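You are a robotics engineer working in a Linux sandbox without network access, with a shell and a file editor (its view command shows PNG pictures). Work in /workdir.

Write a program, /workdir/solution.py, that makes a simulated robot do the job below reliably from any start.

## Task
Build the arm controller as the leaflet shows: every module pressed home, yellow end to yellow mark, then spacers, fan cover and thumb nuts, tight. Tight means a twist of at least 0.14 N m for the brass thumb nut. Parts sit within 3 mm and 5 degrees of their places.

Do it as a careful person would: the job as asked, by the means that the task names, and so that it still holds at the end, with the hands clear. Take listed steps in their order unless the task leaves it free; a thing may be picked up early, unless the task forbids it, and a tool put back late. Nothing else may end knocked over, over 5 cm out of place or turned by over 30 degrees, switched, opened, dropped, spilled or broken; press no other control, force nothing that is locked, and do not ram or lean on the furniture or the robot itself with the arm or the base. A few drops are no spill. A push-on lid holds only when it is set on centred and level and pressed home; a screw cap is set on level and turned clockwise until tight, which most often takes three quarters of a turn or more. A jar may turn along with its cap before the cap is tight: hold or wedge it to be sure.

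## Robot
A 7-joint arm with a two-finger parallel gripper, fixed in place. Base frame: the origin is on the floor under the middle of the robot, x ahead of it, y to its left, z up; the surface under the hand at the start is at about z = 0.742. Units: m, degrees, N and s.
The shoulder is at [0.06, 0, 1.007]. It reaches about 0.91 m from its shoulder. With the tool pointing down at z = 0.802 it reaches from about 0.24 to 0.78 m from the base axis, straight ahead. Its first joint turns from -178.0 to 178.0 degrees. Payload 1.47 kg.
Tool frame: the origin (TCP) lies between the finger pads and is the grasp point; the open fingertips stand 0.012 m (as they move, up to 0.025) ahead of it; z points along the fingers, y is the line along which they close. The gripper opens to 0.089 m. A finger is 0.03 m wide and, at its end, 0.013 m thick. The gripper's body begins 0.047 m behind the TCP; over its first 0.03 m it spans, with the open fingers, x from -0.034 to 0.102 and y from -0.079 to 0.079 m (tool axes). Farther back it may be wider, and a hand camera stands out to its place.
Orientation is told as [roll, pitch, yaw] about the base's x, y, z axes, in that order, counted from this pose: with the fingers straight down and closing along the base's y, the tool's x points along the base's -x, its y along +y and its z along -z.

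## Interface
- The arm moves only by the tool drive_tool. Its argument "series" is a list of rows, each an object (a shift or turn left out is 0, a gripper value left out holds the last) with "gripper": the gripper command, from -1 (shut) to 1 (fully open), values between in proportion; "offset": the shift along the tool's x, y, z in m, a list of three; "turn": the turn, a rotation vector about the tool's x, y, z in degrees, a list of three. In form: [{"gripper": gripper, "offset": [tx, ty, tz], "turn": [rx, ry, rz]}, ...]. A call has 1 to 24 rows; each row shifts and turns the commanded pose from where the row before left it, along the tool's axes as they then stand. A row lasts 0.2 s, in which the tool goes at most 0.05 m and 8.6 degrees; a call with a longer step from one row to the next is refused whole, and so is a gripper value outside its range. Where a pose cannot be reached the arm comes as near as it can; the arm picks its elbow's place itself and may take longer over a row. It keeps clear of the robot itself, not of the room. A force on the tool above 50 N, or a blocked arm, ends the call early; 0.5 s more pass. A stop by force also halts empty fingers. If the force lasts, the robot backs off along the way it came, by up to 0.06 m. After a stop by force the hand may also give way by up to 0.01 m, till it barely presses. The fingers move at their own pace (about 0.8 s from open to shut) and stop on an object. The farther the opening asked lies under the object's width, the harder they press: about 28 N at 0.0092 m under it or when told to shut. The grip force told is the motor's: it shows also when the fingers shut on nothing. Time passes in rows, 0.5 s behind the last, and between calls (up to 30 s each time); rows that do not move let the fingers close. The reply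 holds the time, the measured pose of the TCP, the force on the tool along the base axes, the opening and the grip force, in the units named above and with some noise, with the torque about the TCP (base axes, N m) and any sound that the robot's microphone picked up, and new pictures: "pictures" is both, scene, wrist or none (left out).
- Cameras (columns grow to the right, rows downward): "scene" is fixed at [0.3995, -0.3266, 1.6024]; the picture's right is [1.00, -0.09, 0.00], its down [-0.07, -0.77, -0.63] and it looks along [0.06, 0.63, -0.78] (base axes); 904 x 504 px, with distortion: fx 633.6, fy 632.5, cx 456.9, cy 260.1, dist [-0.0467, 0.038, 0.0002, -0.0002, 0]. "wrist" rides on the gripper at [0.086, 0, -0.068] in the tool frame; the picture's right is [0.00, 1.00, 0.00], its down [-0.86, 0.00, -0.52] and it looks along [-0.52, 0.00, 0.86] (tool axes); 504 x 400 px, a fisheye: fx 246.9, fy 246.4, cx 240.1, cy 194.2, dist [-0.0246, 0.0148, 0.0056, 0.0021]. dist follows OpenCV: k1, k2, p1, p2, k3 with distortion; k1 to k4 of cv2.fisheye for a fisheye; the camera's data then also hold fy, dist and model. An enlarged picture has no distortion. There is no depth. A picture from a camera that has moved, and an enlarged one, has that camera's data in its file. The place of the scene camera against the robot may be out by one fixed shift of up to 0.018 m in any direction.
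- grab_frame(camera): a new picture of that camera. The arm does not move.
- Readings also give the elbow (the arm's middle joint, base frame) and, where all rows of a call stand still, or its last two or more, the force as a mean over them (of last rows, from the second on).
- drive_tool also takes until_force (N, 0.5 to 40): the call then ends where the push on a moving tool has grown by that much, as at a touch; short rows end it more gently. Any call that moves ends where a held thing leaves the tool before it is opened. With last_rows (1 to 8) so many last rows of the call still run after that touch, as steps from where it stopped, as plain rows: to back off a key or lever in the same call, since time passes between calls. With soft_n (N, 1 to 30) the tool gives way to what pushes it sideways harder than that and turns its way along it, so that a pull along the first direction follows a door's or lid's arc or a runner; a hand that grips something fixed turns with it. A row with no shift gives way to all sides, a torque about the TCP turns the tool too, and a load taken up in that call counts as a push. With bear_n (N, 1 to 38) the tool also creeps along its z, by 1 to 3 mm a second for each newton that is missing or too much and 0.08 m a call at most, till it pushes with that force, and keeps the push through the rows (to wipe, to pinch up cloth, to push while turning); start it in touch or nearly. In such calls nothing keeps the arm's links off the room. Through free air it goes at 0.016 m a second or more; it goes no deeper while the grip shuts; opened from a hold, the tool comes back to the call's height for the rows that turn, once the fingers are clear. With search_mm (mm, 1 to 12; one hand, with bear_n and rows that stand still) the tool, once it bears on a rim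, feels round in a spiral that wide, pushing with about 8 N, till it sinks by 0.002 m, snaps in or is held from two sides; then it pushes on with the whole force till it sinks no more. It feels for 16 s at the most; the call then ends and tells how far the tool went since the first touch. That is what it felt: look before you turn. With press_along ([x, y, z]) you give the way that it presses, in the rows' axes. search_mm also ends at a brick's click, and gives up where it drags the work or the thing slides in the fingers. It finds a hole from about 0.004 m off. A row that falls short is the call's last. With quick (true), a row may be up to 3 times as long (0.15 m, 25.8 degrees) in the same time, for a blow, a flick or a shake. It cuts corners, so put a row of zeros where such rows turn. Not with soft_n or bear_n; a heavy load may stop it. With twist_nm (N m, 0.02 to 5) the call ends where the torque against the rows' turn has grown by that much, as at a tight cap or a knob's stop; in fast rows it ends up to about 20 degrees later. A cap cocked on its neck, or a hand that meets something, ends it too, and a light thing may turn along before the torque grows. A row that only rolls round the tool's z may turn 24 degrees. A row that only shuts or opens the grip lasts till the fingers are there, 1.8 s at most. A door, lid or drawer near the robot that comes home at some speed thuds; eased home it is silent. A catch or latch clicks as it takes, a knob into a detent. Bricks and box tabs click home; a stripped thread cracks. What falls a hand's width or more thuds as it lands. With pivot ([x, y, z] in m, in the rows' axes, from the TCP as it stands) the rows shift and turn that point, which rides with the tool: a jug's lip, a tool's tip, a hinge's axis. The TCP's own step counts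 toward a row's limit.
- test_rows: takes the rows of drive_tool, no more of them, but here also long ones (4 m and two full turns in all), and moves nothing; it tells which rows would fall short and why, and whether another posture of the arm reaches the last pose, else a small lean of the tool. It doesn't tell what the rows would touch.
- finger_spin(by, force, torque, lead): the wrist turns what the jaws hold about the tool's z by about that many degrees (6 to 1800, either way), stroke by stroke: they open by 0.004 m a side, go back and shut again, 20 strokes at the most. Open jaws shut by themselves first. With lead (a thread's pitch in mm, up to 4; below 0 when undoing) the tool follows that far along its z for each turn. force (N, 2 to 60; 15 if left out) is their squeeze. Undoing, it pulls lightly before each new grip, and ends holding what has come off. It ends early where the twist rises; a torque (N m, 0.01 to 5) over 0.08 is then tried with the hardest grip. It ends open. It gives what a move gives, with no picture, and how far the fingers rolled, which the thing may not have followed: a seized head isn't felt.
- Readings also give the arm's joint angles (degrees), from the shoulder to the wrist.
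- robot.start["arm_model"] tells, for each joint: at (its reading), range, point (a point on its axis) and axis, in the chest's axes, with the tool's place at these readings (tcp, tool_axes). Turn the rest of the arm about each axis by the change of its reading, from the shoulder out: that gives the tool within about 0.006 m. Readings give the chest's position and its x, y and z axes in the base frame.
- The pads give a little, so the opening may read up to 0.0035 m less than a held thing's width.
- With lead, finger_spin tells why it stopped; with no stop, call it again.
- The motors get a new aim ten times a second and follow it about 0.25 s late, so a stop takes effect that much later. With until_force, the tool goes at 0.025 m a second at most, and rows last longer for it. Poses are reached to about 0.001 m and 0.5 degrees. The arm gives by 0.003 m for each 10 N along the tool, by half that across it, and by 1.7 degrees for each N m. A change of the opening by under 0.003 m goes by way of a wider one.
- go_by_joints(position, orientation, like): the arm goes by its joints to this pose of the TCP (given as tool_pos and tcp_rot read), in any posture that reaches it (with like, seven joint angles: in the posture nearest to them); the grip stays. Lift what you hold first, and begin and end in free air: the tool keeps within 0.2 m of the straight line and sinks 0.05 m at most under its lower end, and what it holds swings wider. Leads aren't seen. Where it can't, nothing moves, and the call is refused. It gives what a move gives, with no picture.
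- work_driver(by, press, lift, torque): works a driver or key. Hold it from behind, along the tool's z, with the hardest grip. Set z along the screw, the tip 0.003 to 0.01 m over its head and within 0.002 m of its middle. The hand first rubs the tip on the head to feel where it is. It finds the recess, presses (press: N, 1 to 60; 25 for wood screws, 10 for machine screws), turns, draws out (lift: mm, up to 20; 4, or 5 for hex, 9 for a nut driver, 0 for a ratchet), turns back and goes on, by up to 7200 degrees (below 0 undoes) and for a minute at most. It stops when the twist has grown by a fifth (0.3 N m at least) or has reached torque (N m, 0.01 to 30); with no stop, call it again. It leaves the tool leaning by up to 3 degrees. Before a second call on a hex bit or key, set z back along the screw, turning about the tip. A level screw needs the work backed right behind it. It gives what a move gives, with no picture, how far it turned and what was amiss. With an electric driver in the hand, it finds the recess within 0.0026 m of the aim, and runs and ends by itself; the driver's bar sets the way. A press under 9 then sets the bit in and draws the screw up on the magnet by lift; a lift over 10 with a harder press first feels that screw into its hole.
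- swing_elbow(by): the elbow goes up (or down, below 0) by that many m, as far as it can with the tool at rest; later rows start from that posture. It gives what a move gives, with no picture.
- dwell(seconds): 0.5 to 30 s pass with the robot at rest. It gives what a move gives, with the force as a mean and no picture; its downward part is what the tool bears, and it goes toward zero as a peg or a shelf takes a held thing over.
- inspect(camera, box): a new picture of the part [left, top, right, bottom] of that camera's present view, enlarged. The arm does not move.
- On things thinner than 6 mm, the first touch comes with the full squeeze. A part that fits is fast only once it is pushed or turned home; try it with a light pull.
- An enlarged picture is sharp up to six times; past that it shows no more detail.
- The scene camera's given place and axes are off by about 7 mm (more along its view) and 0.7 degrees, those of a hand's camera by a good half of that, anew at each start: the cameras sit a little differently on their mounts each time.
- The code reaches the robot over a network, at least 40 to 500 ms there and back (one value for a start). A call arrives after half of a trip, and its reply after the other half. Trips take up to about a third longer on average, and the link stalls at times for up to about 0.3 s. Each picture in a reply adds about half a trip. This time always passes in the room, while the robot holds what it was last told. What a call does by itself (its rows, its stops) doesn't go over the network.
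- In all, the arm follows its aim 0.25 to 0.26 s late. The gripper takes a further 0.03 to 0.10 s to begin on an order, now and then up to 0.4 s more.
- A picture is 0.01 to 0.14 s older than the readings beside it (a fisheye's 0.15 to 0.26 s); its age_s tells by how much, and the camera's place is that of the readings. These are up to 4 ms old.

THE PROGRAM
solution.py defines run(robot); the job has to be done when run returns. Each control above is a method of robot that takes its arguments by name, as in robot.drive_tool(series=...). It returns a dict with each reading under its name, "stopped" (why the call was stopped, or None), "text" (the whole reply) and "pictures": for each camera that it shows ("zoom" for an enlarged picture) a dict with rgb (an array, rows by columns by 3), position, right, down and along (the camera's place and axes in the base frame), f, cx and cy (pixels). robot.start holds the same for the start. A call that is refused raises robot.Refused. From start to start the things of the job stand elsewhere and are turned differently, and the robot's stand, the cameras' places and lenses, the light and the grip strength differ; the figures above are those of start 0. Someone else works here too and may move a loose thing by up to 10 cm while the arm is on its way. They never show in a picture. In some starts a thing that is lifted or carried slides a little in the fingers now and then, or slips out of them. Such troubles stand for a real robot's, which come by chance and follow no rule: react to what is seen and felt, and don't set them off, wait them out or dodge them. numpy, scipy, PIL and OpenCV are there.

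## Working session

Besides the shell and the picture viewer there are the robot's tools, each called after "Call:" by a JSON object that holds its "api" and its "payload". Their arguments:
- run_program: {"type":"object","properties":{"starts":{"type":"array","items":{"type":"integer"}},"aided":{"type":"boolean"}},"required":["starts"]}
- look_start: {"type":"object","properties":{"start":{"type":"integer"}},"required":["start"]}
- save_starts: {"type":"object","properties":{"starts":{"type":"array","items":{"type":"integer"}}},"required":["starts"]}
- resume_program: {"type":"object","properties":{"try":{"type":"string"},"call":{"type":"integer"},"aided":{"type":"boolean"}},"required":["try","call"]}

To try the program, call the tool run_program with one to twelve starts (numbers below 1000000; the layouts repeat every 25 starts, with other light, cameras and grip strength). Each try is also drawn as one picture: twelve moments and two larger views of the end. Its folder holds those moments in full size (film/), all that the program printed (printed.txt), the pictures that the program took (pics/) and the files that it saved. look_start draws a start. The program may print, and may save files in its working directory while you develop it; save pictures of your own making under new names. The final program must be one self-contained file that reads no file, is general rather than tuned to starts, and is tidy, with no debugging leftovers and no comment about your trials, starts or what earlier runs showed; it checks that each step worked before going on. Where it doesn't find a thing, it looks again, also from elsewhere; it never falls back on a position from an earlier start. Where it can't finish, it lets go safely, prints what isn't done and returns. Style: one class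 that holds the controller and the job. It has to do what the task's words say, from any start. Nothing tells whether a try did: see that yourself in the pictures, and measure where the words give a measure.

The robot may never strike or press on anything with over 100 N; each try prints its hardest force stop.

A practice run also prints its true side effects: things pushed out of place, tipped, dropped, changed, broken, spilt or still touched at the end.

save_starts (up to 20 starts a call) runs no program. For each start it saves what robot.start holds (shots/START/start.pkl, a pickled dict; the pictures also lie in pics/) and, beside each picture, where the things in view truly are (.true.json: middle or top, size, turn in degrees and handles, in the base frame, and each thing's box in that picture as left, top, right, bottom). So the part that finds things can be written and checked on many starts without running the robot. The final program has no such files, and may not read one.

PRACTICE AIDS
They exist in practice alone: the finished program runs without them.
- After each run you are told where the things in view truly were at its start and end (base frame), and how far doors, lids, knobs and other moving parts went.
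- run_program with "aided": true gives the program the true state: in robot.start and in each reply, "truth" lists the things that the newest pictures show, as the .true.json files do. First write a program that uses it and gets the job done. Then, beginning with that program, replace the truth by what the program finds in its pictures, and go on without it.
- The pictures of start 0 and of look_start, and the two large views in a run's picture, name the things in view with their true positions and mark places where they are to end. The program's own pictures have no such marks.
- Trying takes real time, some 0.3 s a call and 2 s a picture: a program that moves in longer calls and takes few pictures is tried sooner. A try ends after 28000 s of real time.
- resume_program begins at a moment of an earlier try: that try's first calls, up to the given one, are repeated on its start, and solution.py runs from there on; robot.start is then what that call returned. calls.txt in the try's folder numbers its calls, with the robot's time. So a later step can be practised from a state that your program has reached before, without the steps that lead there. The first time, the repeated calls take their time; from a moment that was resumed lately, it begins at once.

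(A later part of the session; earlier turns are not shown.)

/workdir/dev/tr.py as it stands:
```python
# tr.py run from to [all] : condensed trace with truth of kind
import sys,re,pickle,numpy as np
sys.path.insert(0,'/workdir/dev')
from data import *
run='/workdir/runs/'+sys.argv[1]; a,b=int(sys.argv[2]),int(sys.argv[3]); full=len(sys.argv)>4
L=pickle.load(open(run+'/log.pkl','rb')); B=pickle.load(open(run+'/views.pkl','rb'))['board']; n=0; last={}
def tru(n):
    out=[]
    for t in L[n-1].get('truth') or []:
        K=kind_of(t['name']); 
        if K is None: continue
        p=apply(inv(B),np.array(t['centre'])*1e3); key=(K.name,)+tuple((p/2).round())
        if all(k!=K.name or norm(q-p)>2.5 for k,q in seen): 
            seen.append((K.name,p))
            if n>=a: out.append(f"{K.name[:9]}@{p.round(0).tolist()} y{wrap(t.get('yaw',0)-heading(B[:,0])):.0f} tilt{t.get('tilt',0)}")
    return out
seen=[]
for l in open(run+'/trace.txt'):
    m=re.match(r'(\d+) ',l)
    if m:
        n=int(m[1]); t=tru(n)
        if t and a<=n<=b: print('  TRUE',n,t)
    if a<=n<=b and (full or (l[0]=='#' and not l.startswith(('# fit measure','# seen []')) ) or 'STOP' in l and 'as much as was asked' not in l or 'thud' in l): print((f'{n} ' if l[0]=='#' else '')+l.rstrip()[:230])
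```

```bash
cd /workdir; cat dev/src/f_bench.py
```

```text
    # ------------------------------------------------------------ the board, the bench and the loose parts

    def flatten(self, view, frame, reach):
        """The view laid flat on the frame's plane in 2 mm cells: their places, hues and saturations."""
        steps = np.arange(-reach, reach, 2.0)
        places = np.dstack(np.meshgrid(steps, steps, 0))
        points = apply(frame, places)
        pixels = self.project(view, points).astype(np.float32)
        sight = points - view.camera[:3, 3]
        pixels[sight @ view.camera[:3, 2] < 0.45 * norm(sight, axis=2)] = -9
        hue, saturation, light = self.hues(cv2.remap(view.rgb, pixels, None, cv2.INTER_LINEAR))
        return places[..., :2].astype(np.float32), hue, saturation * (light > -2.3)

    def spot_board(self, view, depth):
        """The rough pose of the board from its green of at least that saturation, or None."""
        places, hue, saturation = self.flatten(view, shift(z=self.table + BOARD_HEIGHT), 900)
        green = largest((hue > 105) & (hue < 180) & (saturation > depth))
        if not green.any():
            return None
        centre, sides, yaw = cv2.minAreaRect(places[green])
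        if abs(max(sides) - 195) > 45 or abs(min(sides) - 135) > 40:
            return None
        pose = shift(*centre, self.table + BOARD_HEIGHT) @ turn(Z, yaw + 90 * (sides[0] < sides[1]))
        return pose if pose[:2, 1] @ centre > 0 else pose @ turn(Z, 180)

    def glimpses(self):
        """Rough poses of the board, first from the scene camera, then from the hand high over the bench."""
        scene = self.view(self.call('grab_frame', camera='scene')['pictures']['scene'])
        yield self.spot_board(scene, 0.43)
        for yaw in heading(self.tool[:3, 3]) * np.linspace(1, -1, 5):
            self.travel(turn(Z, yaw) @ shift(420, 0, self.table + 350) @ hand(0, 25))
            yield self.spot_board(self.look(), 0.2)

    def find_board(self):
        """Finds the board and the bench round it, and calibrates the hand's camera on the board."""
        for rough in self.glimpses():
            if rough is None:
                continue
            centre = rough[:3, 3]
            self.travel(self.facing(centre, 380, heading(centre - self.shoulder), 25, 25))
            overview, far = self.look(), self.look(centre, 330, settle=False)
            rough = self.spot_board(far, 0.1)
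            if rough is None:
                continue
            self.board, _, quality = max((self.fit([far], MARKINGS, rough @ turn(Z, side), (20, 20, 5, 1, 1, 5),
                                                   (12, 8, 5, 3, 2, 1)) for side in (0, 180)), key=itemgetter(2))
            self.board = shift(*self.board[:2, 3], self.table + BOARD_HEIGHT) @ turn(Z, heading(self.board[:, 0]))
            if quality > 0.5:
                self.find_bench(overview)
                if self.calibrate(far):
                    overview.camera = overview.tool @ self.mount
                    self.find_bench(overview)
                    return
        raise RuntimeError('the board was not found')

    def calibrate(self, far):
        """Fits the board's pose and the camera's mount to views from several sides."""
        views, along = [far], heading(self.board[:, 0])
        for u, v, yaw, tilt, distance in ((45, -20, 0, 0, 170), (0, 15, 90, 40, 170),
                                          (0, 0, 90, 0, 260), (-45, 20, 180, 0, 170)):
            point, yaws = apply(self.board, (u, v, 0)), along + yaw + np.array([0, 20, -20])
            off = 28 if distance < 200 else 15
            views.append(self.go_and_look(point, distance, 0.8 * distance, yaws, (tilt, tilt + 15), off))
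        views = [view for view in views if view is not None]
        spread = (10, 10, 10, 0.01, 0.01, 3, 4, 4, 6, 0.7, 0.7, 0.7)
        for shape, reaches in ((MARKINGS, (12, 8, 5, 3, 2, 1, 0.6)), (BOARD, (0.8, 0.6, 0.4, 0.4))):
            self.board, correction, quality = self.fit(views, shape, self.board, spread, reaches)
            for view in views:
                view.camera = view.camera @ correction
        if quality < 0.65 or len(views) < 4:
            return False
        self.mount, self.table = inv(far.tool) @ far.camera, self.board[2, 3] - BOARD_HEIGHT
        return True

    def find_bench(self, view):
        """Measures the mat and the leaflet that leans behind the board; plans the places to survey from."""
        bench = self.board @ shift(z=-BOARD_HEIGHT)
        places, hue, saturation = self.flatten(view, bench, 500)
        u, v = np.moveaxis(places, 2, 0)
        blue = (abs(hue - MAT_HUE) < 9) & (saturation > 0.2)
        mat = largest(blue & (saturation > 0.75 * np.median(saturation[blue & (norm(places, axis=2) < 200)])))
        (left, right), front = np.percentile(u[mat & (v < 100)], (0.2, 99.8)), np.percentile(v[mat], 0.2)
        foot = np.median(np.where(mat & (v < 260), v, 0).max(0)[abs(u[0]) < 100]) + 4
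        beside = u[mat & (abs(v - foot - 20) < 2)]
        centre = (beside[beside < 0].max(initial=left) + beside[beside > 0].min(initial=right)) / 2
        stand = bench @ shift(centre, foot, 1)
        sheet, _, quality = self.fit([view], LEAFLET, stand @ turn(X, 60), (15, 15, 0.01, 1, 0.01, 3),
                                     (20, 12, 8, 5, 3, 2), stand)
        centre, foot, _ = apply(inv(bench), sheet[:3, 3])
        spare = 2 if quality > 0.5 else 15
        self.mat = np.array([[left, front], [right, foot + 188]])
        self.furniture = [region(sheet, (-210 - spare, -spare, -300), (210 + spare, 300, spare)),
                          region(bench, (-1500, foot + 188, -50), (1500, 900, 1500)),
                          region(bench, (-1500, 70, -50), (left - 22, foot + 8, 12)),
                          region(bench, (-1500, 70, -50), (left - 42, foot - 15, 55)),
                          region(bench @ shift(0, foot + 5) @ turn(X, 60), (-1500, 0, -300), (left - 52, 300, 0))]
        columns = np.linspace(left + 70, right - 70, 4)
        corners = [(left + centre - 250) / 2, foot + 95], [(right + centre + 250) / 2, foot + 95]
        rows = [(column, row) for k, column in enumerate(columns) for row in (foot - 85, front + 90)[::(-1) ** k]]
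        self.tiles = [apply(bench, (*tile, 0)) for tile in (corners[0], *rows, corners[1])]

    def backdrop(self):
        """Bodies on which no part is sought: the furniture, and all that is well beyond the mat."""
        (left, front), (right, _) = self.mat
        beyond = [((-1500, -1500), (left - 50, 1500)), ((right + 25, -1500), (1500, 1500)),
                  ((-1500, -1500), (1500, front - 22))]
        return self.furniture + [region(self.board, (*low, -20), (*high, -10)) for low, high in beyond]

    def scan(self, view):
        """Brings the list of loose parts up to date with what the view shows."""
        found = self.sightings(view, [shape for shape in KINDS if shape in self.needed])
        for part in self.parts[:]:
            twins = [seen for seen in found if min(norm(middle(seen) - middle(part)), norm(seen.spot - part.spot)) < 16]
            corners = apply(part.pose, np.array(list(product(*np.transpose(part.kind.boxes[-1])))))
            pixels = self.project(view, corners) / view.rgb.shape[1::-1]
            shown = ((pixels > 0.04) & (pixels < 0.96)).all() and not hidden(
                corners, view.camera[:3, 3], self.furniture[:1] + view.fingers).any()
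            if twins and twins[0].trust < part.trust - 0.3 * shown:
                found = [seen for seen in found if seen is not twins[0]]
            elif twins or shown:
                self.forget(part)
        self.parts += found
        for cover, part in product(self.parts, repeat=2):
            if cover.kind is COVER and cover.trust > SURE and part is not cover and part.trust < 0.95:
                if (abs(apply(inv(cover.pose), part.spot)[:2]) < (100, 70)).all():
                    part.trust = min(part.trust, DOUBTFUL)

    def forget(self, part):
        self.parts = [other for other in self.parts if other is not part]

    def look_down(self, point, distance, span, side=0):
        yaws = heading(point - self.shoulder) + side + np.array([0, 45, -45, 90, -90, 135, -135])
        return self.go_and_look(point, distance, span, yaws)

    def look_over(self, point, distance=330, span=280, side=0):
        """Scans the bench round the point from above."""
        view = self.look_down(point, distance, span, side)
        if view is not None:
            self.scan(view)

    def side_views(self, point, shape, side=0):
        """Close views of a part at the point from two sides."""
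        outward, framing = heading(point - self.shoulder) + side, (280, 300) if shape is COVER else (170, 110)
        yaws = np.array([55, 35, 75, 0, 110, 140])
        views = [self.go_and_look(point, *framing, outward + way * yaws, (45, 35, 25, 10)) for way in (1, -1)]
        return [view for view in views if view is not None]

    def study(self, sighting, shape):
        """Looks at a sighting from two more sides to tell whether it is a part of that shape, and how it lies."""
        views = sighting.views + self.side_views(sighting.spot, shape)
        shapes = [shape] + [other for other in sighting.suspects if other is not shape and COVER not in (shape, other)]
        point = np.r_[sighting.spot[:2], self.table]
        if shape is COVER:
            part = self.lie_of_cover(views, point)
        else:
            part = self.lie_of(views, [self.weigh(view) for view in views], shapes, point)
        part.spot, part.suspects, part.peak, part.marked = middle(part), shapes, sighting.peak, True
        if part.trust > SURE:
            self.upset.append(part.kind)
            self.forget(sighting)
            self.parts.append(part)
        return part

    def picture_board(self):
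        """Views of the board from above and from two sides, to tell later what has changed on it."""
        centre = self.board[:3, 3]
        outward = heading(centre - self.shoulder)
        views = [self.go_and_look(centre, 330, 310, outward + side + np.array([0, 20, -20, 40, -40]), (tilt, tilt - 10))
                 for side, tilt in ((0, 12), (75, 42), (-75, 42))]
        views = [view for view in views if view is not None]
        if len(views) < 2:
            raise RuntimeError('there is no clear view of the board')
        return views

    def seated(self, part, views):
        """Whether the views of the board show the part that was fitted last down on its seat."""
        views = [altered(view, assembly=view.assembly[:-len(part.kind.boxes)]) for view in views]
        fits = [self.fit(views, part.kind, shift(z=rise) @ part.pose, (0.5, 0.5, 1, 1.5, 1.5, 1.5), (1.2, 0.8, 0.5))
                for rise in (0, 2, 4)]
        pose, _, quality = max(fits, key=itemgetter(2))
        return quality > 0.35 and pose[2, 3] < part.pose[2, 3] + 3.5

    def search_board(self, shape):
        """A part of this shape that has come to lie on the board since it was last pictured, or None."""
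        points = apply(self.board, np.mgrid[-120:121:3, -84:85:3, -3:55:3].reshape(3, -1).T)
        sheets, votes, found = [], [], []
        for earlier in self.board_views:
            self.travel(earlier.tool)
            sheet = self.weigh(self.look(self.board[:3, 3], 310), earlier)
            layers = sheet.evidence[[sheet.names.index(name) for name in shape.colours], ..., SLACK, SLACK]
            fresh = ndimage.gaussian_filter(layers.max(0).clip(0, 3), 4)
            votes.append(ndimage.map_coordinates(fresh, self.project(sheet, points).T[::-1], order=1))
            sheets.append(sheet)
        votes = np.sort(votes, 0)[:-1].mean(0)
        if votes.max() < 0.6:
            return None
        point = points[votes.argmax()]
        for side in (0, 30, -30):
            above = self.look_down(point, 200, 130, side)
            if above is not None:
                self.scan(above)
                found.append(self.lie_of([above] + self.side_views(point, shape, side), sheets, [shape], point))
                if found[-1].trust > SURE or found[-1].quality < 0.3:
                    break
        part = max(found, key=attrgetter('trust'), default=None)
        if part is None or part.trust < DOUBTFUL or any(norm(middle(part) - middle(old)) < 6 for old in self.fitted):
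            return None
        self.parts = [other for other in self.parts if norm(other.spot - middle(part)) > 14]
        return part

    def search_cover(self):
        """The cover, if it has come to lie on the mat or the board near where it was last seen; or None."""
        point = np.r_[self.last_seen[:2], self.table + 40]
        for side in (0, 30):
            views = [self.look_down(point, 330, 330, side)] + self.side_views(point, COVER, side)
            part = self.lie_of_cover([view for view in views if view is not None], point)
            if part.trust > SURE:
                self.parts = [other for other in self.parts if other.kind is not COVER] + [part]
                return part
        return None

    def examine(self, point, shape):
        """Looks closely at what lies at the point; gives it if it is surely a part of that shape."""
        def sighting(point, side):
            self.parts = [part for part in self.parts if norm(part.spot - point) > 1]
            self.look_over(point, *((300, 280) if shape is COVER else (200, 150)), side)
            near = [part for part in self.parts if part.views and norm(part.spot - point) < 25]
            return min(near, key=lambda part: norm(part.spot - point), default=None)

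        def sure(part):
            return part.trust > SURE and part.marked and part.quality > 0.45

        part = sighting(point, 0)
        if part and not sure(part) and shape not in self.upset:
            part = sighting(part.spot, 60)
        if part and (not sure(part) or shape in part.suspects and shape in self.upset):
            part = self.study(part, shape)
        return part if part and sure(part) and part.kind is shape else None

    def locate(self, shape):
        """Finds a loose part of this shape, searching outward from where one was last seen.

        A part that has just been dropped is sought first where nothing lay before.
        """
        def known(part):
            return part.kind is shape and part.trust > SURE

        def effort(part):
            distance = norm(part.spot - point)
            return distance / 100 if known(part) else (distance + 100) / part.peak

        def untried(part):
            return (all(norm(part.spot - spot) > 12 for spot in visited)
                    and not any(part.kind is old.kind and norm(part.spot - old.spot) < 12 for old in settled))

        point, dropped, self.dropped = self.last_seen, self.dropped, False
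        if shape in self.upset:
            part = self.search_cover() if shape is COVER else self.search_board(shape)
            if part is not None:
                return part
        settled = [part for part in self.parts if part.trust > SURE and (dropped or not known(part))]
        for side in (0, 50, -50):
            places, visited = sorted([point] + self.tiles, key=lambda place: norm(place - point)), []
            for _ in range(40):
                leads = [part for part in self.parts
                         if untried(part) and (shape in part.suspects or side and part.trust < SURE)]
                lead = min(leads, key=effort, default=None)
                if places and (lead is None or effort(lead) > norm(places[0] - point) + 100):
                    self.look_over(places.pop(0), side=side)
                elif lead is None:
                    break
                else:
                    visited.append(lead.spot)
                    part = self.examine(lead.spot, shape)
                    if part is not None:
                        self.last_seen = part.spot
                        return part
                    if known(lead):
                        point = lead.spot
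                        places = sorted(self.tiles, key=lambda place: norm(place - point))
                        self.look_over(point)
            settled = []
        raise LookupError(f'no {shape.name} was found')
```

```bash
cd /workdir; cat dev/src/g_grasp.py dev/src/h_job.py
```

```text
    # ------------------------------------------------------------ picking up and putting down

    def room(self, tool, gap, obstacles, back):
        """What a pose and the straight way back from it have to spare, from obstacles and in the arm's reach."""
        way = [shift(*(share * back)) @ tool for share in (0, 0.3, 1)]
        return min(4 * self.clearance(tool, gap, obstacles[-1:]) - 4, *(self.spare_reach(pose) / 2 for pose in way),
                   *(self.clearance(pose, gap, obstacles[:-1]) for pose in way))

    def reachable(self, tool, back):
        start, end = self.posture(shift(*back) @ tool), self.posture(tool)
        return start is not None and end is not None and abs(end - start).max() < 45

    def fitting_grips(self, shape):
        """The poses of a part in the hand in which it can be set on the board."""
        along, height, across = shape.hold
        return [inv(shift(along, 0, height + fingertip(shape.width)) @ hand(across + yaw))
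                for yaw in range(0, 360, 15 if not shape.turns else 90 if shape is COVER else 180)]

    def seats(self, shape, grip, obstacles):
        """The hand's poses that put the held part on its seat, each with its clearance and posture."""
        for yaw in range(0, 360, 360 // shape.turns if shape.turns else 20):
            pose = self.seat @ turn(Z, yaw)
            room = self.room(pose @ inv(grip), shape.width + 6, obstacles, Z * 50)
            joints = self.posture(pose @ inv(grip))
            if room > 1 and self.reachable(pose @ inv(grip), Z * 50) and (shape is not NUT or joints[6] < -100):
                yield Record(pose=pose, room=room, joints=joints)

    def plan_fitting(self, part):
        """The best grasp from which the part can go straight to its seat, or None."""
        shape, back, obstacles, plans = part.kind, 50 * part.pose[:3, 2], self.obstacles(part), []
        for grip, play in product(self.fitting_grips(shape) if back[2] > 44 else [], (10, 6)):
            tool = part.pose @ inv(grip)
            room = self.room(tool, shape.width + play, obstacles, back)
            if room > 2 and self.reachable(tool, back):
                wrist = self.posture(tool)[6]
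                ends = [end.joints[6] for end in self.seats(shape, grip, obstacles)] if shape.turns else [wrist]
                plans += [Record(kind=shape, tool=inv(grip), grip=grip, width=shape.width, opening=shape.width + play,
                                 widest=shape.width + 2, tolerance=2, back=back, rest=np.eye(4), final=np.eye(4),
                                 cost=abs(wrist - self.joints[6]) + abs(end - wrist) - 40 * min(room, 10) - 30 * play)
                          for end in ends]
        return min(plans, key=attrgetter('cost'), default=None)

    @staticmethod
    def ways_to_turn(part):
        """Each side from which the fingers can close on the part, with each way in which it can then come to lie."""
        shape, pose = part.kind, part.pose
        if shape.turns:
            lines = [pose[:3, 0], pose[:3, 1]]
        elif abs(pose[2, 2]) > 0.9:
            lines = [turn(Z, yaw)[:3, 0] for yaw in range(0, 180, 45)]
        else:
            lines = [np.cross(Z, pose[:3, 2])]
        for line, side in product(lines + [pose[:3, 2]] * (shape is not SPACER), (90, -90)):
            yaw = heading(line) + side
            heights, ends = toppling(shape, pose, hand(yaw)[:3, 1])
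            for end in np.unique(ends) if abs(line[2]) < 0.6 else []:
                final, basin = turn(hand(yaw)[:3, 1], end) @ pose, wrap(end) + wrap(np.flatnonzero(ends == end) - end)
                lean = np.degrees(np.arccos(np.clip(abs(final[2, 2]) if shape is SPACER else final[2, 2], -1, 1)))
                if abs(basin).min() < 100:
                    yield Record(yaw=yaw, slope=100 * abs(line[2]), falls=heights - heights[end], lean=lean,
                                 final=grounded(shape, final), basin=(basin.min(), basin.max()))

    def try_grasp(self, part, way, stance, obstacles):
        """The grasp for one way to turn the part with the hand in this stance, and what it costs.

        The stance tells how far the part is turned before it is put down, how the hand is tilted, askew and
        rolled when it takes it, how high and how far along the fingertips stand, and how steeply they come down.
        """
        turned, tilt, skew, roll, raised, offset, steep = stance
        shape, pose, centre = part.kind, part.pose, shift(*middle(part))
        tips = hand(way.yaw) @ shift(offset) @ turn(Y, tilt)
        tips[2, 3] = apply(pose, shape.corners)[:, 2].min() - centre[2, 3] + raised + 16 * abs(np.sin(np.radians(tilt)))
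        askew = centre @ turn(Z, skew) @ turn(hand(way.yaw)[:3, 0], roll)
        overlap, widths = 15, []
        for frame in (centre, askew):
            along, across, ahead = apply(inv(frame @ tips) @ pose, shape.edges[0]).T
            depth = np.minimum(15 - abs(along), -ahead)
            overlap = min(overlap, *((depth - 2.5 * (face.max() - face)).max() for face in (across, -across)))
            widths.append(2 * abs(across).max())
        width, opening = widths[0], widths[1] + 7
        square = tips @ shift(z=-fingertip(width))
        tool = askew @ square
        back = -50 * (tool @ turn(Y, -steep * tilt))[:3, 2]
        room = min(self.room(tool, opening, obstacles, back), self.clearance(tool, width, obstacles[:-1]) + 1,
                   2 * (overlap - 3))
        grip, rest = inv(centre @ square) @ pose, grounded(shape, turn(tips[:3, 1], turned) @ pose)
        drop = max(0, 1.5 - self.clearance(shift(z=self.table) @ rest @ inv(grip), width, obstacles[-1:]))
        fall, later = drop + way.falls[round(turned) % 360], tilt + turned
        risk = 4 * max(0, 12 - abs(turned - np.array(way.basin)).min()) + 4 * max(0, later - 55, -35 - later)
        cost = (abs(stance) @ [0, 0.3, 0.6, 1.5, 1, 0.3, 1] + 0.2 * abs(later) + width / 2 + way.slope + way.lean
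                + 12 * fall + risk - 6 * min(room, 8) - 60 * min(room, 2))
        return Record(kind=shape, tool=inv(pose) @ tool, grip=grip, width=width, opening=opening, back=back, rest=rest,
                      final=way.final, widest=max(widths) + 3, tolerance=max(width - 5, 9),
                      room=room, cost=cost, fall=fall)

    def plan_moving(self, part):
        """The best grasp by which the part can be put down elsewhere, as nearly upright as can be; or None."""
        obstacles = self.obstacles(part)

        def best_grasp(way):
            best = differential_evolution(lambda stance: self.try_grasp(part, way, stance, obstacles).cost,
                                          [way.basin] + STANCES, popsize=7, maxiter=40, tol=0, polish=False)
            return self.try_grasp(part, way, best.x, obstacles)

        def rank(way):
            return np.searchsorted([15, 60, 120], way.lean)

        for _, ways in groupby(sorted(self.ways_to_turn(part), key=rank), rank):
            for plan in sorted(map(best_grasp, ways), key=attrgetter('cost')):
                if (plan.room > -0.5 and plan.fall < 7 and self.reachable(part.pose @ plan.tool, plan.back)
                        and any(self.landings(plan, obstacles))):
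                    return plan
        return None

    def pick(self, part, plan):
        """Checks from just above that the part is still there, takes it and lifts it."""
        shape = part.kind
        self.travel(shift(*plan.back) @ part.pose @ plan.tool)
        self.grip(plan.opening)
        view = self.look(middle(part), 260 if shape is COVER else 110)
        lean = 0.01 if part.pose[2, 2] > 0.9999 else 3
        pose = self.fit(part.views + [view], shape, part.pose, (1, 1, 1, lean, lean, 3), (1.5, 1, 0.6, 0.4))[0]
        (met, lacking), (before, lacked) = (self.support(seen, shape, pose) for seen in (view, part.views[0]))
        if met / (met + lacking + 1) < 0.4 * before / (before + lacked + 1):
            self.upset.append(shape)
            raise RuntimeError(f'the {shape.name} is not where it was')
        tool = pose @ plan.tool
        self.move(shift(*(plan.back / 2)) @ tool)
        if not self.follow([tool], until_force=5, pause=2):
            self.settle(tool, (1, 1, 1), 1.3)
        elif self.tool[2, 3] > tool[2, 3] + 2:
            self.upset.append(shape)
            self.move(shift(*plan.back) @ self.aim)
            raise RuntimeError(f'the fingers met something on their way to the {shape.name}')
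        self.grip(0)
        self.forget(part)
        miss = difference(self.tool, tool)
        self.held = altered(plan, grip=shift(miss[0], 0, miss[2]) @ plan.grip, width=self.gap, origin=pose)
        gripped = plan.width - plan.tolerance < self.gap < plan.widest
        if not gripped or self.follow([shift(z=10) @ self.aim], until_force=12):
            self.let_go(plan.back)
            self.lose(shape)
            raise RuntimeError(f'the {shape.name} did not come up in the fingers as it should')
        self.move(shift(*(plan.back * [1, 1, 0] + Z * (CARRY_HEIGHT - 10))) @ self.aim, step=20)
        self.check_grip()

    def check_grip(self):
        if abs(self.gap - self.held.width) > self.held.tolerance or self.gap < 4:
            raise RuntimeError(f'the {self.held.kind.name} has slipped')

    def lose(self, shape):
        """Notes that a part lies somewhere under the hand, in whatever way."""
        self.upset.append(shape)
        self.held, self.dropped, self.last_seen = None, True, np.r_[self.tool[:2, 3], self.table]

    def let_go(self, back):
        """Opens the fingers a little and draws them back."""
        self.grip(max(self.gap, self.held.width) + 7)
        self.held = None
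        self.move(shift(*(back / 5)) @ self.aim, shift(*back) @ self.aim, step=15)

    def free_spots(self):
        """Places on the mat with room round them, in easy reach and well away from its edge, the nearest first."""
        (left, front), (right, back) = self.mat
        columns, rows = np.arange(left + 50, right - 50, 12), np.arange(front + 35, back, 12)
        cells = np.array(list(product(columns, rows, [-BOARD_HEIGHT])))
        spots, obstacles = apply(self.board, cells), self.obstacles()[:-1]
        room = (obstacles[..., :3] @ (spots + Z * 2).T + obstacles[..., 3:]).max(1).min(0)
        cost = (norm(spots - self.tool[:3, 3], axis=1) / 20 - np.minimum(room, 60)
                + np.maximum(front + 100 - cells[:, 1], 0) / 3
                + np.maximum(abs(norm(spots[:, :2], axis=1) - 490) - 130, 0))
        return spots[np.argsort(cost)]

    def landings(self, held, obstacles):
        """Where a part that is held in this way can be put down; first the places from which it can be fitted."""
        outward = heading(held.rest[:3, 2] + 0.2 * np.cross(Z, (held.rest @ inv(held.grip))[:3, 1]))
        sides = (0, 45, -45, 90, -90, 135, -135, 180)
        for choosy, spot, side in product((True, False), self.free_spots()[:600:5], sides):
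            place = shift(*spot) @ turn(Z, heading(spot) - outward + side)
            landing = self.landing(held, place @ held.rest, place @ held.final)
            if (self.clearance(landing.tool, held.width + 7, obstacles[:-1]) > 8
                    and self.reachable(landing.tool, Z * CARRY_HEIGHT)
                    and self.room(shift(z=10) @ landing.tool, held.width + 7, obstacles, landing.back) > 5
                    and not (choosy and held.final[2, 2] > 0.97 and self.plan_fitting(landing) is None)):
                yield landing

    @staticmethod
    def landing(held, pose, final):
        """A part that is let go in one pose and comes to lie in another, with the hand's pose and its way back."""
        tool = pose @ inv(held.grip)
        return Record(kind=held.kind, pose=final, trust=1.0, spot=apply(final, held.kind.middle), suspects=[held.kind],
                      views=[], tool=tool, back=50 * (Z - tool[:3, 2]) / norm(Z - tool[:3, 2]))

    def put_down(self):
        """Sets the held part on a free spot of the mat; the cover goes back to where it was."""
        held = self.held
        if held.kind is COVER:
            landings = [self.landing(held, held.origin, held.origin)]
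        else:
            landings = self.landings(held, self.obstacles())
        landing = next((landing for landing in landings if self.route(shift(z=CARRY_HEIGHT) @ landing.tool)), None)
        if landing is None:
            raise RuntimeError(f'there is no room to put the {held.kind.name} down')
        self.travel(shift(z=CARRY_HEIGHT) @ landing.tool)
        self.move(shift(z=25) @ landing.tool, step=20)
        self.check_grip()
        self.follow([shift(z=-8) @ landing.tool], until_force=2.5)
        self.last_seen = landing.spot
        self.upset.append(held.kind)
        self.parts.append(landing)
        if self.tool[2, 3] > landing.tool[2, 3] + 13:
            raise RuntimeError(f'something lies where the {held.kind.name} was to go')
        self.let_go(landing.back)

    # ------------------------------------------------------------ the job

    def fetch(self, shape):
        """Picks up a part of this shape so that it can be set on its seat, moving or righting it first if need be."""
        for _ in range(6):
            part = self.locate(shape)
            plan = self.plan_fitting(part)
            if plan is not None:
                self.pick(part, plan)
                return
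            plan = None if shape is COVER else self.plan_moving(part)
            if plan is None:
                raise RuntimeError(f'there is no way to grasp the {shape.name}')
            self.pick(part, plan)
            self.put_down()
        raise RuntimeError(f'the {shape.name} could not be brought into a pose to fit it from')

    def height_over(self, seat):
        return (self.tool @ self.held.grip)[2, 3] - seat[2, 3]

    def measure_grip(self):
        """Looks whether the part has slid down in the fingers, and allows for it."""
        held, pose = self.held, self.tool @ self.held.grip
        view = self.look(apply(pose, held.kind.middle), 240 if held.kind is COVER else 70)
        self.check_grip()
        frame = shift(*(apply(pose, held.kind.middle) - self.tool[:3, 3])) @ self.tool
        fits = [self.fit([view], held.kind, shift(z=-slide) @ pose, (0.5, 0.3, 1 if slide else 0.3, 0.3, 2, 0.5),
                         (1.2, 0.8, 0.5, 0.4), shift(z=-slide) @ frame) for slide in (0, 2.5, 5, 7.5)]
        seen, _, quality = max(fits, key=itemgetter(2))
        if quality > fits[0][2] + 0.06:
            held.grip = shift(z=pose[2, 3] - seen[2, 3]) @ held.grip

    def hover(self, seat, height):
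        """Brings the held part over its seat, that far above it, and centres it there."""
        self.travel(shift(z=max(height + 20, self.table + CARRY_HEIGHT - seat[2, 3])) @ seat @ inv(self.held.grip))
        self.measure_grip()
        goal = shift(z=height) @ seat @ inv(self.held.grip)
        if self.follow([goal], until_force=2.5):
            self.follow([shift(z=3) @ self.aim], until_force=4)
        self.check_grip()
        self.settle(goal, (1, 1, 0), 0.3)

    def sink(self, seat, force):
        """Lowers the held part until it bears that force, feeling for the way in if it stops short."""
        self.follow([shift(z=-self.height_over(seat) - 3 - force / 2) @ self.aim], until_force=force)
        if self.height_over(seat) > 1.5 and not self.clicked:
            self.feel(seat, force)
        self.check_grip()
        if abs(self.height_over(seat)) > 5:
            raise RuntimeError(f'the {self.held.kind.name} does not go home')

    def feel(self, seat, force):
        """Moves the held part round in a small spiral until it finds its way in."""
        self.call('drive_tool', series=[{}] * 3, bear_n=max(10, force), search_mm=3)
        self.aim = self.tool
        if not self.clicked and norm((self.tool @ self.held.grip - seat)[:2, 3]) > 3:
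            raise RuntimeError(f'the {self.held.kind.name} has slid off its seat')

    def holds(self):
        """Whether the held part withstands a light pull."""
        start = self.tool
        self.aim = start
        stop = self.follow([shift(z=4) @ start], until_force=2.5)
        self.follow([start], until_force=4)
        self.check_grip()
        return bool(stop)

    def press_home(self, seat):
        """Presses the held module in until it snaps, and on until it goes no deeper."""
        self.sink(seat, 20)
        if not self.clicked:
            self.feel(seat, 25)
        if not self.clicked and not (abs(self.height_over(seat)) < 1.5 and self.holds()):
            raise RuntimeError(f'the {self.held.kind.name} does not hold')
        for _ in range(5):
            height = self.height_over(seat)
            if self.follow([shift(z=-8) @ self.aim], until_force=15) and self.height_over(seat) > height - 0.7:
                break

    def screw_on(self, seat):
        """Starts the nut on its stud, checks that the thread has caught, and runs it down until it is tight."""
        self.follow([shift(z=-self.height_over(seat)) @ self.aim], until_force=2)
        self.call('drive_tool', series=[{'turn': [0, 0, 15]}] * 17, bear_n=3)
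        if not self.holds():
            raise RuntimeError('the nut did not catch its thread')
        rolled, tight = 0, False
        for _ in range(7):
            reply = self.call('finger_spin', by=1440, force=20, torque=NUT_TWIST, lead=1)
            self.aim, rolled = self.tool, rolled + abs(reply['fingers rolled'])
            tight = 'torque asked' in (reply['stopped'] or '')
            if tight or self.gap < 4:
                break
        if rolled < 3 * 360 or not tight:
            self.unscrew()
            raise RuntimeError('the nut did not run down its stud')

    def unscrew(self):
        for _ in range(4):
            stop = self.call('finger_spin', by=-1440, force=20, torque=2 * NUT_TWIST, lead=-1)['stopped']
            self.aim = self.tool
            if 'come off' in (stop or '') or self.gap < 4:
                return
        self.let_go(Z * 50)
        raise LookupError('a nut neither comes tight nor comes off')

    def fit_part(self, shape):
        """Fetches one part, sets it on its seat and lets go."""
        self.fetch(shape)
        ends = list(self.seats(shape, self.held.grip, self.obstacles()))
        if not ends:
            raise RuntimeError(f'the seat of the {shape.name} is out of reach')
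        seat = min(ends, key=lambda end: abs(end.joints[6] - self.joints[6]) - 40 * min(end.room, 14)).pose
        on_studs = shape in (SPACER, COVER, NUT)
        self.hover(seat, self.board[2, 3] + (STUD_TOP if on_studs else SOCKET_TOP) + 3 - seat[2, 3])
        self.clicked = False
        if shape is NUT:
            self.screw_on(seat)
        elif on_studs:
            self.sink(seat, 6)
        else:
            self.press_home(seat)
        self.fitted.append(Record(kind=shape, pose=seat))
        self.needed.pop(0)
        self.let_go(Z * 50)

    def free_hand(self):
        """Raises the hand clear of the work, and puts down what it still holds."""
        held = self.held
        rise = self.table + CARRY_HEIGHT + (75 if held and self.gap > 4 else 35) - self.tool[2, 3]
        if held and (self.gap <= 4 or rise > 0 and self.follow([shift(z=rise) @ self.aim], until_force=20)):
            self.grip(max(self.gap, held.width) + 7)
            self.lose(held.kind)
        if self.held:
            held.tolerance = FULL_GAP
            self.check_grip()
            self.put_down()
        elif self.tool[2, 3] < self.table + CARRY_HEIGHT + 35:
            self.follow([shift(z=self.table + CARRY_HEIGHT + 35 - self.tool[2, 3]) @ self.aim], until_force=20)

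    def persist(self, action, *arguments):
        """Carries out the action, and tries anew, looking from other sides, whenever something goes wrong."""
        for attempt, swerve in enumerate((0, 0, 20, -20, 40, -40) * 2):
            self.swerve = swerve
            try:
                if attempt:
                    self.free_hand()
                action(*arguments)
                return
            except self.mishaps as trouble:
                print(f'Trying again: {trouble}.')
        raise LookupError('too many attempts have failed')

    def survey(self):
        self.find_board()
        for tile in self.tiles:
            self.look_over(tile, span=260)
        self.board_views = self.picture_board()

    def take_step(self, step, shape):
        """Fits the part of this step of the leaflet and looks at the result; a nut is known by its twist."""
        if len(self.fitted) == step:
            self.fit_part(shape)
        views = self.picture_board()
        if shape is not NUT and not self.seated(self.fitted[step], views):
            self.needed.insert(0, self.fitted.pop().kind)
            self.upset.append(shape)
            raise RuntimeError(f'the {shape.name} is not seen on its seat')
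        self.board_views = views

    def assemble(self):
        self.persist(self.survey)
        for step, (shape, place) in enumerate(PLACES):
            self.seat, self.last_seen = self.board @ shift(*place), self.board[:3, 3]
            self.persist(self.take_step, step, shape)

    def withdraw(self):
        """Leaves the hand empty and well above the work."""
        for _ in range(3):
            with suppress(*self.mishaps):
                self.free_hand()
        with suppress(*self.mishaps):
            if self.held is not None:
                self.follow([shift(z=self.table - self.tool[2, 3]) @ self.aim], until_force=2.5)
                self.let_go(Z * 50)
            self.follow([shift(z=max(0, self.table + 200 - self.tool[2, 3])) @ self.aim])

    def work(self):
        try:
            self.assemble()
        except (LookupError, *self.mishaps) as trouble:
            print(f'Giving up: {trouble}.')
        self.withdraw()
        if self.needed:
            print('Not fitted:', ', '.join(shape.name for shape in self.needed))
        else:
            print('The controller is built.')


def run(robot):
    Assembler(robot).work()
```

```bash
cd /workdir; cat tmp/f.sh; cat tmp/v.py; cat dev/data.py; cat dev/dev.py; cat dev/inj.py; ls runs | tail -30
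```

```text
f () 
{ 
    python dev/tr.py $1 $2 $3 | grep -v "# support\|# fit pick\|# check\|# seen\|=====" | sed 's/np.float64//g; s/a move ended early: //; s/; the commanded pose.*//' | cut -c1-190 | head -${4:-30};
    echo
}
import sys; sys.path.insert(0,'/workdir/dev')
from data import *
run=sys.argv[1]; lo,hi=int(sys.argv[2]),int(sys.argv[3]); cols=int(sys.argv[4]) if len(sys.argv)>4 else 4; size=int(sys.argv[5]) if len(sys.argv)>5 else 330
D=run_views(run); ims=[]
for v in D['views']:
    if lo<=v.call<=hi:
        im=cv2.resize(v.rgb,(size,size*v.rgb.shape[0]//v.rgb.shape[1]),interpolation=cv2.INTER_AREA); cv2.putText(im,f'{v.call} {v.caller[1][:9]} {v.caller[2][:9]}',(3,14),0,.45,(255,255,0),1); ims.append(im)
sheet(ims,cols); print(len(ims))
import sys; sys.path.insert(0,'/workdir/dev')
import pickle,glob,cv2,numpy as np
from types import SimpleNamespace as Record
np.set_printoptions(precision=2,suppress=True,linewidth=170)
def load(run):
    D=pickle.load(open(f'{run}/views.pkl','rb')); D['views']=[Record(**dict(v,rgb=cv2.imdecode(v['rgb'],1))) for v in D['views']]; D['start']=int(run.split('start')[1]); return D
def sheet(ims,cols,name='/workdir/tmp/m.png',size=None):
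    if size: ims=[cv2.resize(i,None,fx=size/max(i.shape[:2]),fy=size/max(i.shape[:2]),interpolation=cv2.INTER_AREA) for i in ims]
    h=max(i.shape[0] for i in ims); w=max(i.shape[1] for i in ims); out=np.zeros((-(-len(ims)//cols)*h,cols*w,3),np.uint8)
    for k,i in enumerate(ims): out[k//cols*h:k//cols*h+i.shape[0],k%cols*w:k%cols*w+i.shape[1]]=i
    cv2.imwrite(name,out[...,::-1])
from main import *
def asm(D):
    st=pickle.load(open(f'/workdir/shots/{D["start"]%25}/start.pkl','rb')); a=Assembler(Record(start=st,Refused=KeyError)); a.mount=D['mount']; return a
def draw(a,v,shape,pose,im=None,k=1):
    im=cv2.resize(v.rgb,None,fx=k,fy=k) if im is None else im
    P,px,ac,w=a.find_edges(v,v.camera,shape,pose,2.5); uv=a.project(v,apply(pose,P))
    for p,q,ww in zip(uv,px,w): cv2.circle(im,tuple((((p+.5)*k-.5)*8).astype(int)),6,(0,255,0) if ww>.3 and norm(p-q)<1.2 else (255,0,0) if ww>.3 else (255,0,255),-1,cv2.LINE_AA,3)
    return im
RUNS=sorted(glob.glob('/workdir/runs/01[12]_*'))
def calibrated(r):
    D=load(r); a=asm(D); B,M=pickle.load(open('/workdir/tmp/cal.pkl','rb'))[r]; a.mount=a.mount@M; a.board=B; a.table=742.
    for v in D['views']: v.camera=v.camera@M
    return D,a
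def kind_of(name):
    for k,K in (('red d',RED),('purple d',PURPLE),('teal p',POWER),('black r',RADIO),('blue p',PROCESSOR),('relay',RELAY),('terminal',PLUG),('spacer',SPACER),('thumb',NUT),('fan c',COVER)):
        if k in name: return K
def truths(v):
    return [(K,shift(t['centre'][0]*1e3,t['centre'][1]*1e3,742)@turn(Z,t.get('yaw',0)),t) for t in v.truth or [] for K in [kind_of(t['name'])] if K]
def run_views(run):
    run=run if '/' in run else '/workdir/runs/'+run
    D=pickle.load(open(f'{run}/views.pkl','rb')); D['start']=int(run.split('start')[1])
    fs=[f for f in glob.glob(f'{run}/pics/*.png') if 'scene' not in f and '/000_' not in f]
    import os; fs.sort(key=lambda f:(int(os.path.basename(f).split('_')[0]),'zoom' in f,f))
    if len(fs)!=len(D['views']): print('count differs',len(fs),len(D['views']))
    class V(Record):
        def __getattr__(s,k):
            if k=='rgb': s.rgb=cv2.imread(s.file)[...,::-1].copy(); return s.rgb
            if k=='fingers': return Assembler.fingers(Record(gap=s.gap,tool=s.tool))
            if k=='assembly': s.assembly=np.array([region(s.board,*b) for b in BOARD.boxes]); return s.assembly
            raise AttributeError(k)
    D['views']=[V(**v,file=f) for v,f in zip(D['views'],fs)]; D['by']={v.call:v for v in D['views']}
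    return D
BYNAME={k.name:k for k in KINDS}
def states(run):
    run=run if '/' in run else '/workdir/runs/'+run; out=[]
    with open(run+'/states.pkl','rb') as o:
        while True:
            try: out.append(pickle.load(o))
            except EOFError: return out
def restore(run,call):
    """assembler as at the last snapshot before this call"""
    D=run_views(run); a=asm(D); n,s=[x for x in states(run) if x[0]<=call][-1]
    for k in 'mount board table furniture mat tiles aim'.split(): setattr(a,k,s[k])
    a.parts=[Record(kind=BYNAME[k],pose=p,trust=t,spot=apply(p,BYNAME[k].middle),suspects=[BYNAME[k]],views=[],peak=1) for k,p,t in s['parts']]; a.fitted=[Record(kind=BYNAME[k],pose=p) for k,p in s['fitted']]
    a.needed=a.needed[len(a.fitted):]
    return D,a
"""Development runner: the real program with a trace."""
import os; os.environ['OMP_NUM_THREADS']=os.environ['OPENBLAS_NUM_THREADS']='1'
import sys; sys.path.insert(0,'/workdir/dev')
import pickle, traceback, time
import main
from main import *
from trace import Trace
cv2.setNumThreads(1)
def f(x,n=1): return np.round(np.asarray(x,float),n).tolist()
class Dev(Assembler):
    def __init__(s,robot):
        s.tr=Trace(robot); s.views=[]; s.depth=0; super().__init__(s.tr)
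    def uv(s,p): return f(apply(inv(s.board),p),0)
    def say(s,p): return f'{p.kind.name[:9]}@{s.uv(middle(p))[:2]} y{heading((inv(s.board)@p.pose)[:,0]):.0f}'+(f' up{p.pose[2,2]:.2f}' if p.pose[2,2]<.999 else '')+(f' m{p.quality:.2f}' if hasattr(p,'quality') else '')+(f' t{p.trust:.2f}' if hasattr(p,'trust') else '')
    def look(s,*a,**k):
        v=super().look(*a,**k); v.call=len(s.tr.log)
        s.views.append(dict({k:x for k,x in vars(v).items() if k!='rgb'},caller=[x.name for x in traceback.extract_stack()[-2::-1][:6]],held=None if s.held is None else (s.held.kind.name,s.held.grip),done=len(s.fitted),board=s.board,truth=s.tr.log[-1].get('truth')))
        return v
    def fit(s,views,shape,pose,*a,**k):
        r=super().fit(views,shape,pose,*a,**k); c=sys._getframe(1).f_code.co_name
        if c not in('verify','fitted'): s.tr.note('fit',c,shape.name,'q%.2f'%r[2],f(difference(pose,r[0]),2))
        return r
    def verify(s,view,sheet,shape,pose,*a,**k):
        r=super().verify(view,sheet,shape,pose,*a,**k); c=sys._getframe(1).f_code.co_name
        if c!='refined': s.tr.note('verify',c,s.say(r),f(difference(pose,r.pose),2))
        return r
    def sightings(s,*a,**k):
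        r=super().sightings(*a,**k); s.tr.note('seen',[s.say(p) for p in r if p.trust>.55]); return r
    def try_grasp(s,part,way,stance,o):
        r=super().try_grasp(part,way,stance,o); r.stance=stance; return r
    def plan_moving(s,p):
        r=super().plan_moving(p); s.tr.note('moving',s.say(p),r and f'{f(r.stance,0)} room {r.room:.0f} w {r.width:.0f} fall {r.fall:.1f} up {r.final[2,2]:.2f}'); return r
    def fit_part(s,shape):
        s.tr.note('=====',len(s.fitted),shape.name); s.snap()
        try: return super().fit_part(shape)
        except s.mishaps as e: s.tr.note('!!!!!',e, '' if isinstance(e,RuntimeError) else traceback.format_exc()[-600:]); raise
    def sink(s,seat,force):
        s.tr.note('miss',f((s.tool@s.held.grip)[:3,3]-seat[:3,3],2))
        try: return super().sink(seat,force)
        finally: s.tr.note('sunk',f((s.tool@s.held.grip)[:3,3]-seat[:3,3],2),s.clicked)
    def screw_on(s,seat):
        s.tr.note('miss',f((s.tool@s.held.grip)[:3,3]-seat[:3,3],2))
        try: return super().screw_on(seat)
        finally: s.held and s.tr.note('screwed',f((s.tool@s.held.grip)[:3,3]-seat[:3,3],2))
    def study(s,p,shape):
        r=super().study(p,shape); s.tr.note('studied',s.say(r),'q%.2f'%r.quality,'z%.1f'%(apply(r.pose,r.kind.corners)[:,2].min()-s.table),[k.name[:4] for k in r.suspects]); return r
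    def search_board(s,shape):
        r=super().search_board(shape); s.tr.note('board search',r and (s.say(r),'z%.1f'%s.uv(middle(r))[2],'q%.2f'%r.quality)); return r
    def lie_of(s,views,sheets,shapes,point):
        r=super().lie_of(views,sheets,shapes,point)
        if sys._getframe(1).f_code.co_name=='search_board': s.tr.note('vote %.2f'%sys._getframe(1).f_locals['votes'].max(),s.uv(point),s.say(r),'q%.2f'%r.quality)
        return r
    def lie_of_cover(s,views,point):
        r=super().lie_of_cover(views,point); s.tr.note('cover',s.say(r),'z%.1f'%s.uv(middle(r))[2]); return r
    def seated(s,p,views):
        r=super().seated(p,views); s.tr.note('check',p.kind.name,r); return r
    def press_home(s,seat):
        n=len(s.tr.log); super().press_home(seat); s.tr.note('pressed',f(s.height_over(seat),2),[f(e['wrist_force'][2],0) for e in s.tr.log[n:] if 'wrist_force' in e])
    def support(s,*a):
        r=super().support(*a)
        if sys._getframe(2).f_code.co_name=='pick': s.tr.note('support %.2f'%(r[0]/(sum(r)+1)))
        return r
    def measure_grip(s):
        g=s.held.grip; super().measure_grip()
        if g is not s.held.grip: s.tr.note('SLID',f(s.held.grip[2,3]-g[2,3]))
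    def snap(s):
        name=lambda k:k.name
        s.tr.save(False); pickle.dump(dict(views=s.views,mount=s.mount,board=s.board,furniture=s.furniture,mat=s.mat,tiles=s.tiles),open('views.pkl','wb'))
        with open('states.pkl','ab') as o: pickle.dump((len(s.tr.log),dict(mount=s.mount,board=s.board,table=s.table,furniture=s.furniture,mat=s.mat,tiles=s.tiles,aim=s.aim,
            parts=[(p.kind.name,p.pose,p.trust) for p in s.parts],upset=[k.name for k in s.upset],fitted=[(p.kind.name,p.pose) for p in s.fitted])),o)
def run(robot,cls=Dev):
    a=cls(robot)
    try: a.work()
    except Exception as e: print('ENDED',len(a.fitted),repr(e)); a.tr.note(traceback.format_exc())
    finally: a.snap(); a.tr.save(); print('done',len(a.fitted),'t',a.tr.log[-1].get('t'),'cpu',round(time.process_time()))
"""Practice only: opens the fingers now and then while a part is carried, to try the recovery."""
from dev import *
import dev
class Inject(Dev):
    P=0.25; MODES=['board']*4+['hover']*3+['any']*2; BUDGET=4500
    def __init__(s,robot):
        super().__init__(robot); s.rng=np.random.default_rng(int(abs(s.mount).sum()*1e4)%100000); s.mode=None; s.stats=[]
    def call(s,name,**kw):
        rows=kw.get('series')
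        if name=='drive_tool' and s.held is not None and s.mode and 'gripper' not in rows[0]:
            who=[x.name for x in traceback.extract_stack()[-2::-1][:4]]; pose=s.aim
            for k,row in enumerate(rows):
                pose=pose@motion(np.r_[1e3*np.array(row.get('offset',[0,0,0])),row.get('turn',[0,0,0])])
                uv=abs(apply(inv(s.board),pose[:3,3])[:2]); over=(uv<(105,70)).all(); last=who[1]=='hover'
                if last or s.mode=='board' and over and s.rng.random()<.5 or s.mode=='any' and s.rng.random()<(.15 if s.held.kind is COVER else .07):
                    cut=[dict(r) for r in rows[:k+1]]; cut[-1]['gripper']=min(1,(s.gap+14)/44.5-1); cut+=[dict(r) for r in rows[k+1:k+2]]
                    s.tr.note('INJECT',s.mode,s.uv(pose[:3,3])); s.mode=None
                    super().call(name,series=cut); r=dict(super().call(name,series=[{'gripper':-1.0}]))
                    if s.gap>4: s.grip(s.gap+7); s.aim=s.tool; s.follow([shift(z=40)@s.aim],step=15); s.grip(0)
                    r['stopped']='injected: the held thing left the tool'; return r
        return super().call(name,**kw)
    def persist(s,action,*args):
        if not args: s.why=[]; return super().persist(action)
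        step,shape=args; t0=len(s.tr.log)
        if time.time()-s.tr.t0>s.BUDGET: raise LookupError('time budget')
        s.mode=mode=s.rng.choice(['any','any','board','hover'] if shape is COVER else s.MODES) if s.rng.random()<(1 if shape is COVER else s.P) else None
        s.why=[]; ok=False
        try: super().persist(action,*args); ok=True
        finally:
            s.tr.note('RESULT',step,shape.name,mode,ok,s.why); s.stats.append((bool(mode),ok))
            if not ok or len(s.why)>bool(mode): real_print(step,shape.name,mode,'ok' if ok else 'FAILED',s.why[bool(mode):][:6],f'calls {t0}-{len(s.tr.log)}')
    def work(s):
        main.print=lambda *a:s.why.append(a[0][14:58]) if a[0].startswith('Trying') else real_print(*a)
        try: super().work()
        finally: real_print('drops',sum(m for m,o in s.stats),'recovered',sum(m and o for m,o in s.stats))
    def locate(s,shape):
        s.looks=0
        try: return super().locate(shape)
        finally: s.looks=-999
    looks=-999
    def look_over(s,*a,**k):
        s.looks+=1
        if s.looks>26 or time.time()-s.tr.t0>s.BUDGET+900: raise LookupError('search cut short')
        return super().look_over(*a,**k)
real_print=print
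def run(robot): dev.run(robot,Inject)
021_start176
021_start178
021_start179
021_start183
021_start185
021_start187
022_start13
022_start14
022_start15
022_start16
022_start17
022_start18
023_start19
023_start20
023_start21
023_start22
023_start23
023_start24
024_start20
024_start201
024_start204
024_start207
024_start21
024_start212
025_start238
025_start240
025_start244
025_start245
025_start247
025_start248
```

```bash
cd /workdir; . tmp/f.sh; f 025_start244 835 870 40; python tmp/v.py 025_start244 837 870 4 330
```

```text
  TRUE 835 ['spacer@[-88.0, 58.0, 81.0] y-100 tilt0']
837 # INJECT hover [-88.0, 58.0, 85.0]
  TRUE 838 ['spacer@[-89.0, 58.0, 16.0] y-93 tilt0']
840 # !!!!! the spacer has slipped
862 # vote 2.20 [-87.0, 54.0, 24.0] spacer@[-84.0, 56.0] y-117 up-0.00 m0.17 t0.00 q0.17
862 # board search None

9
```

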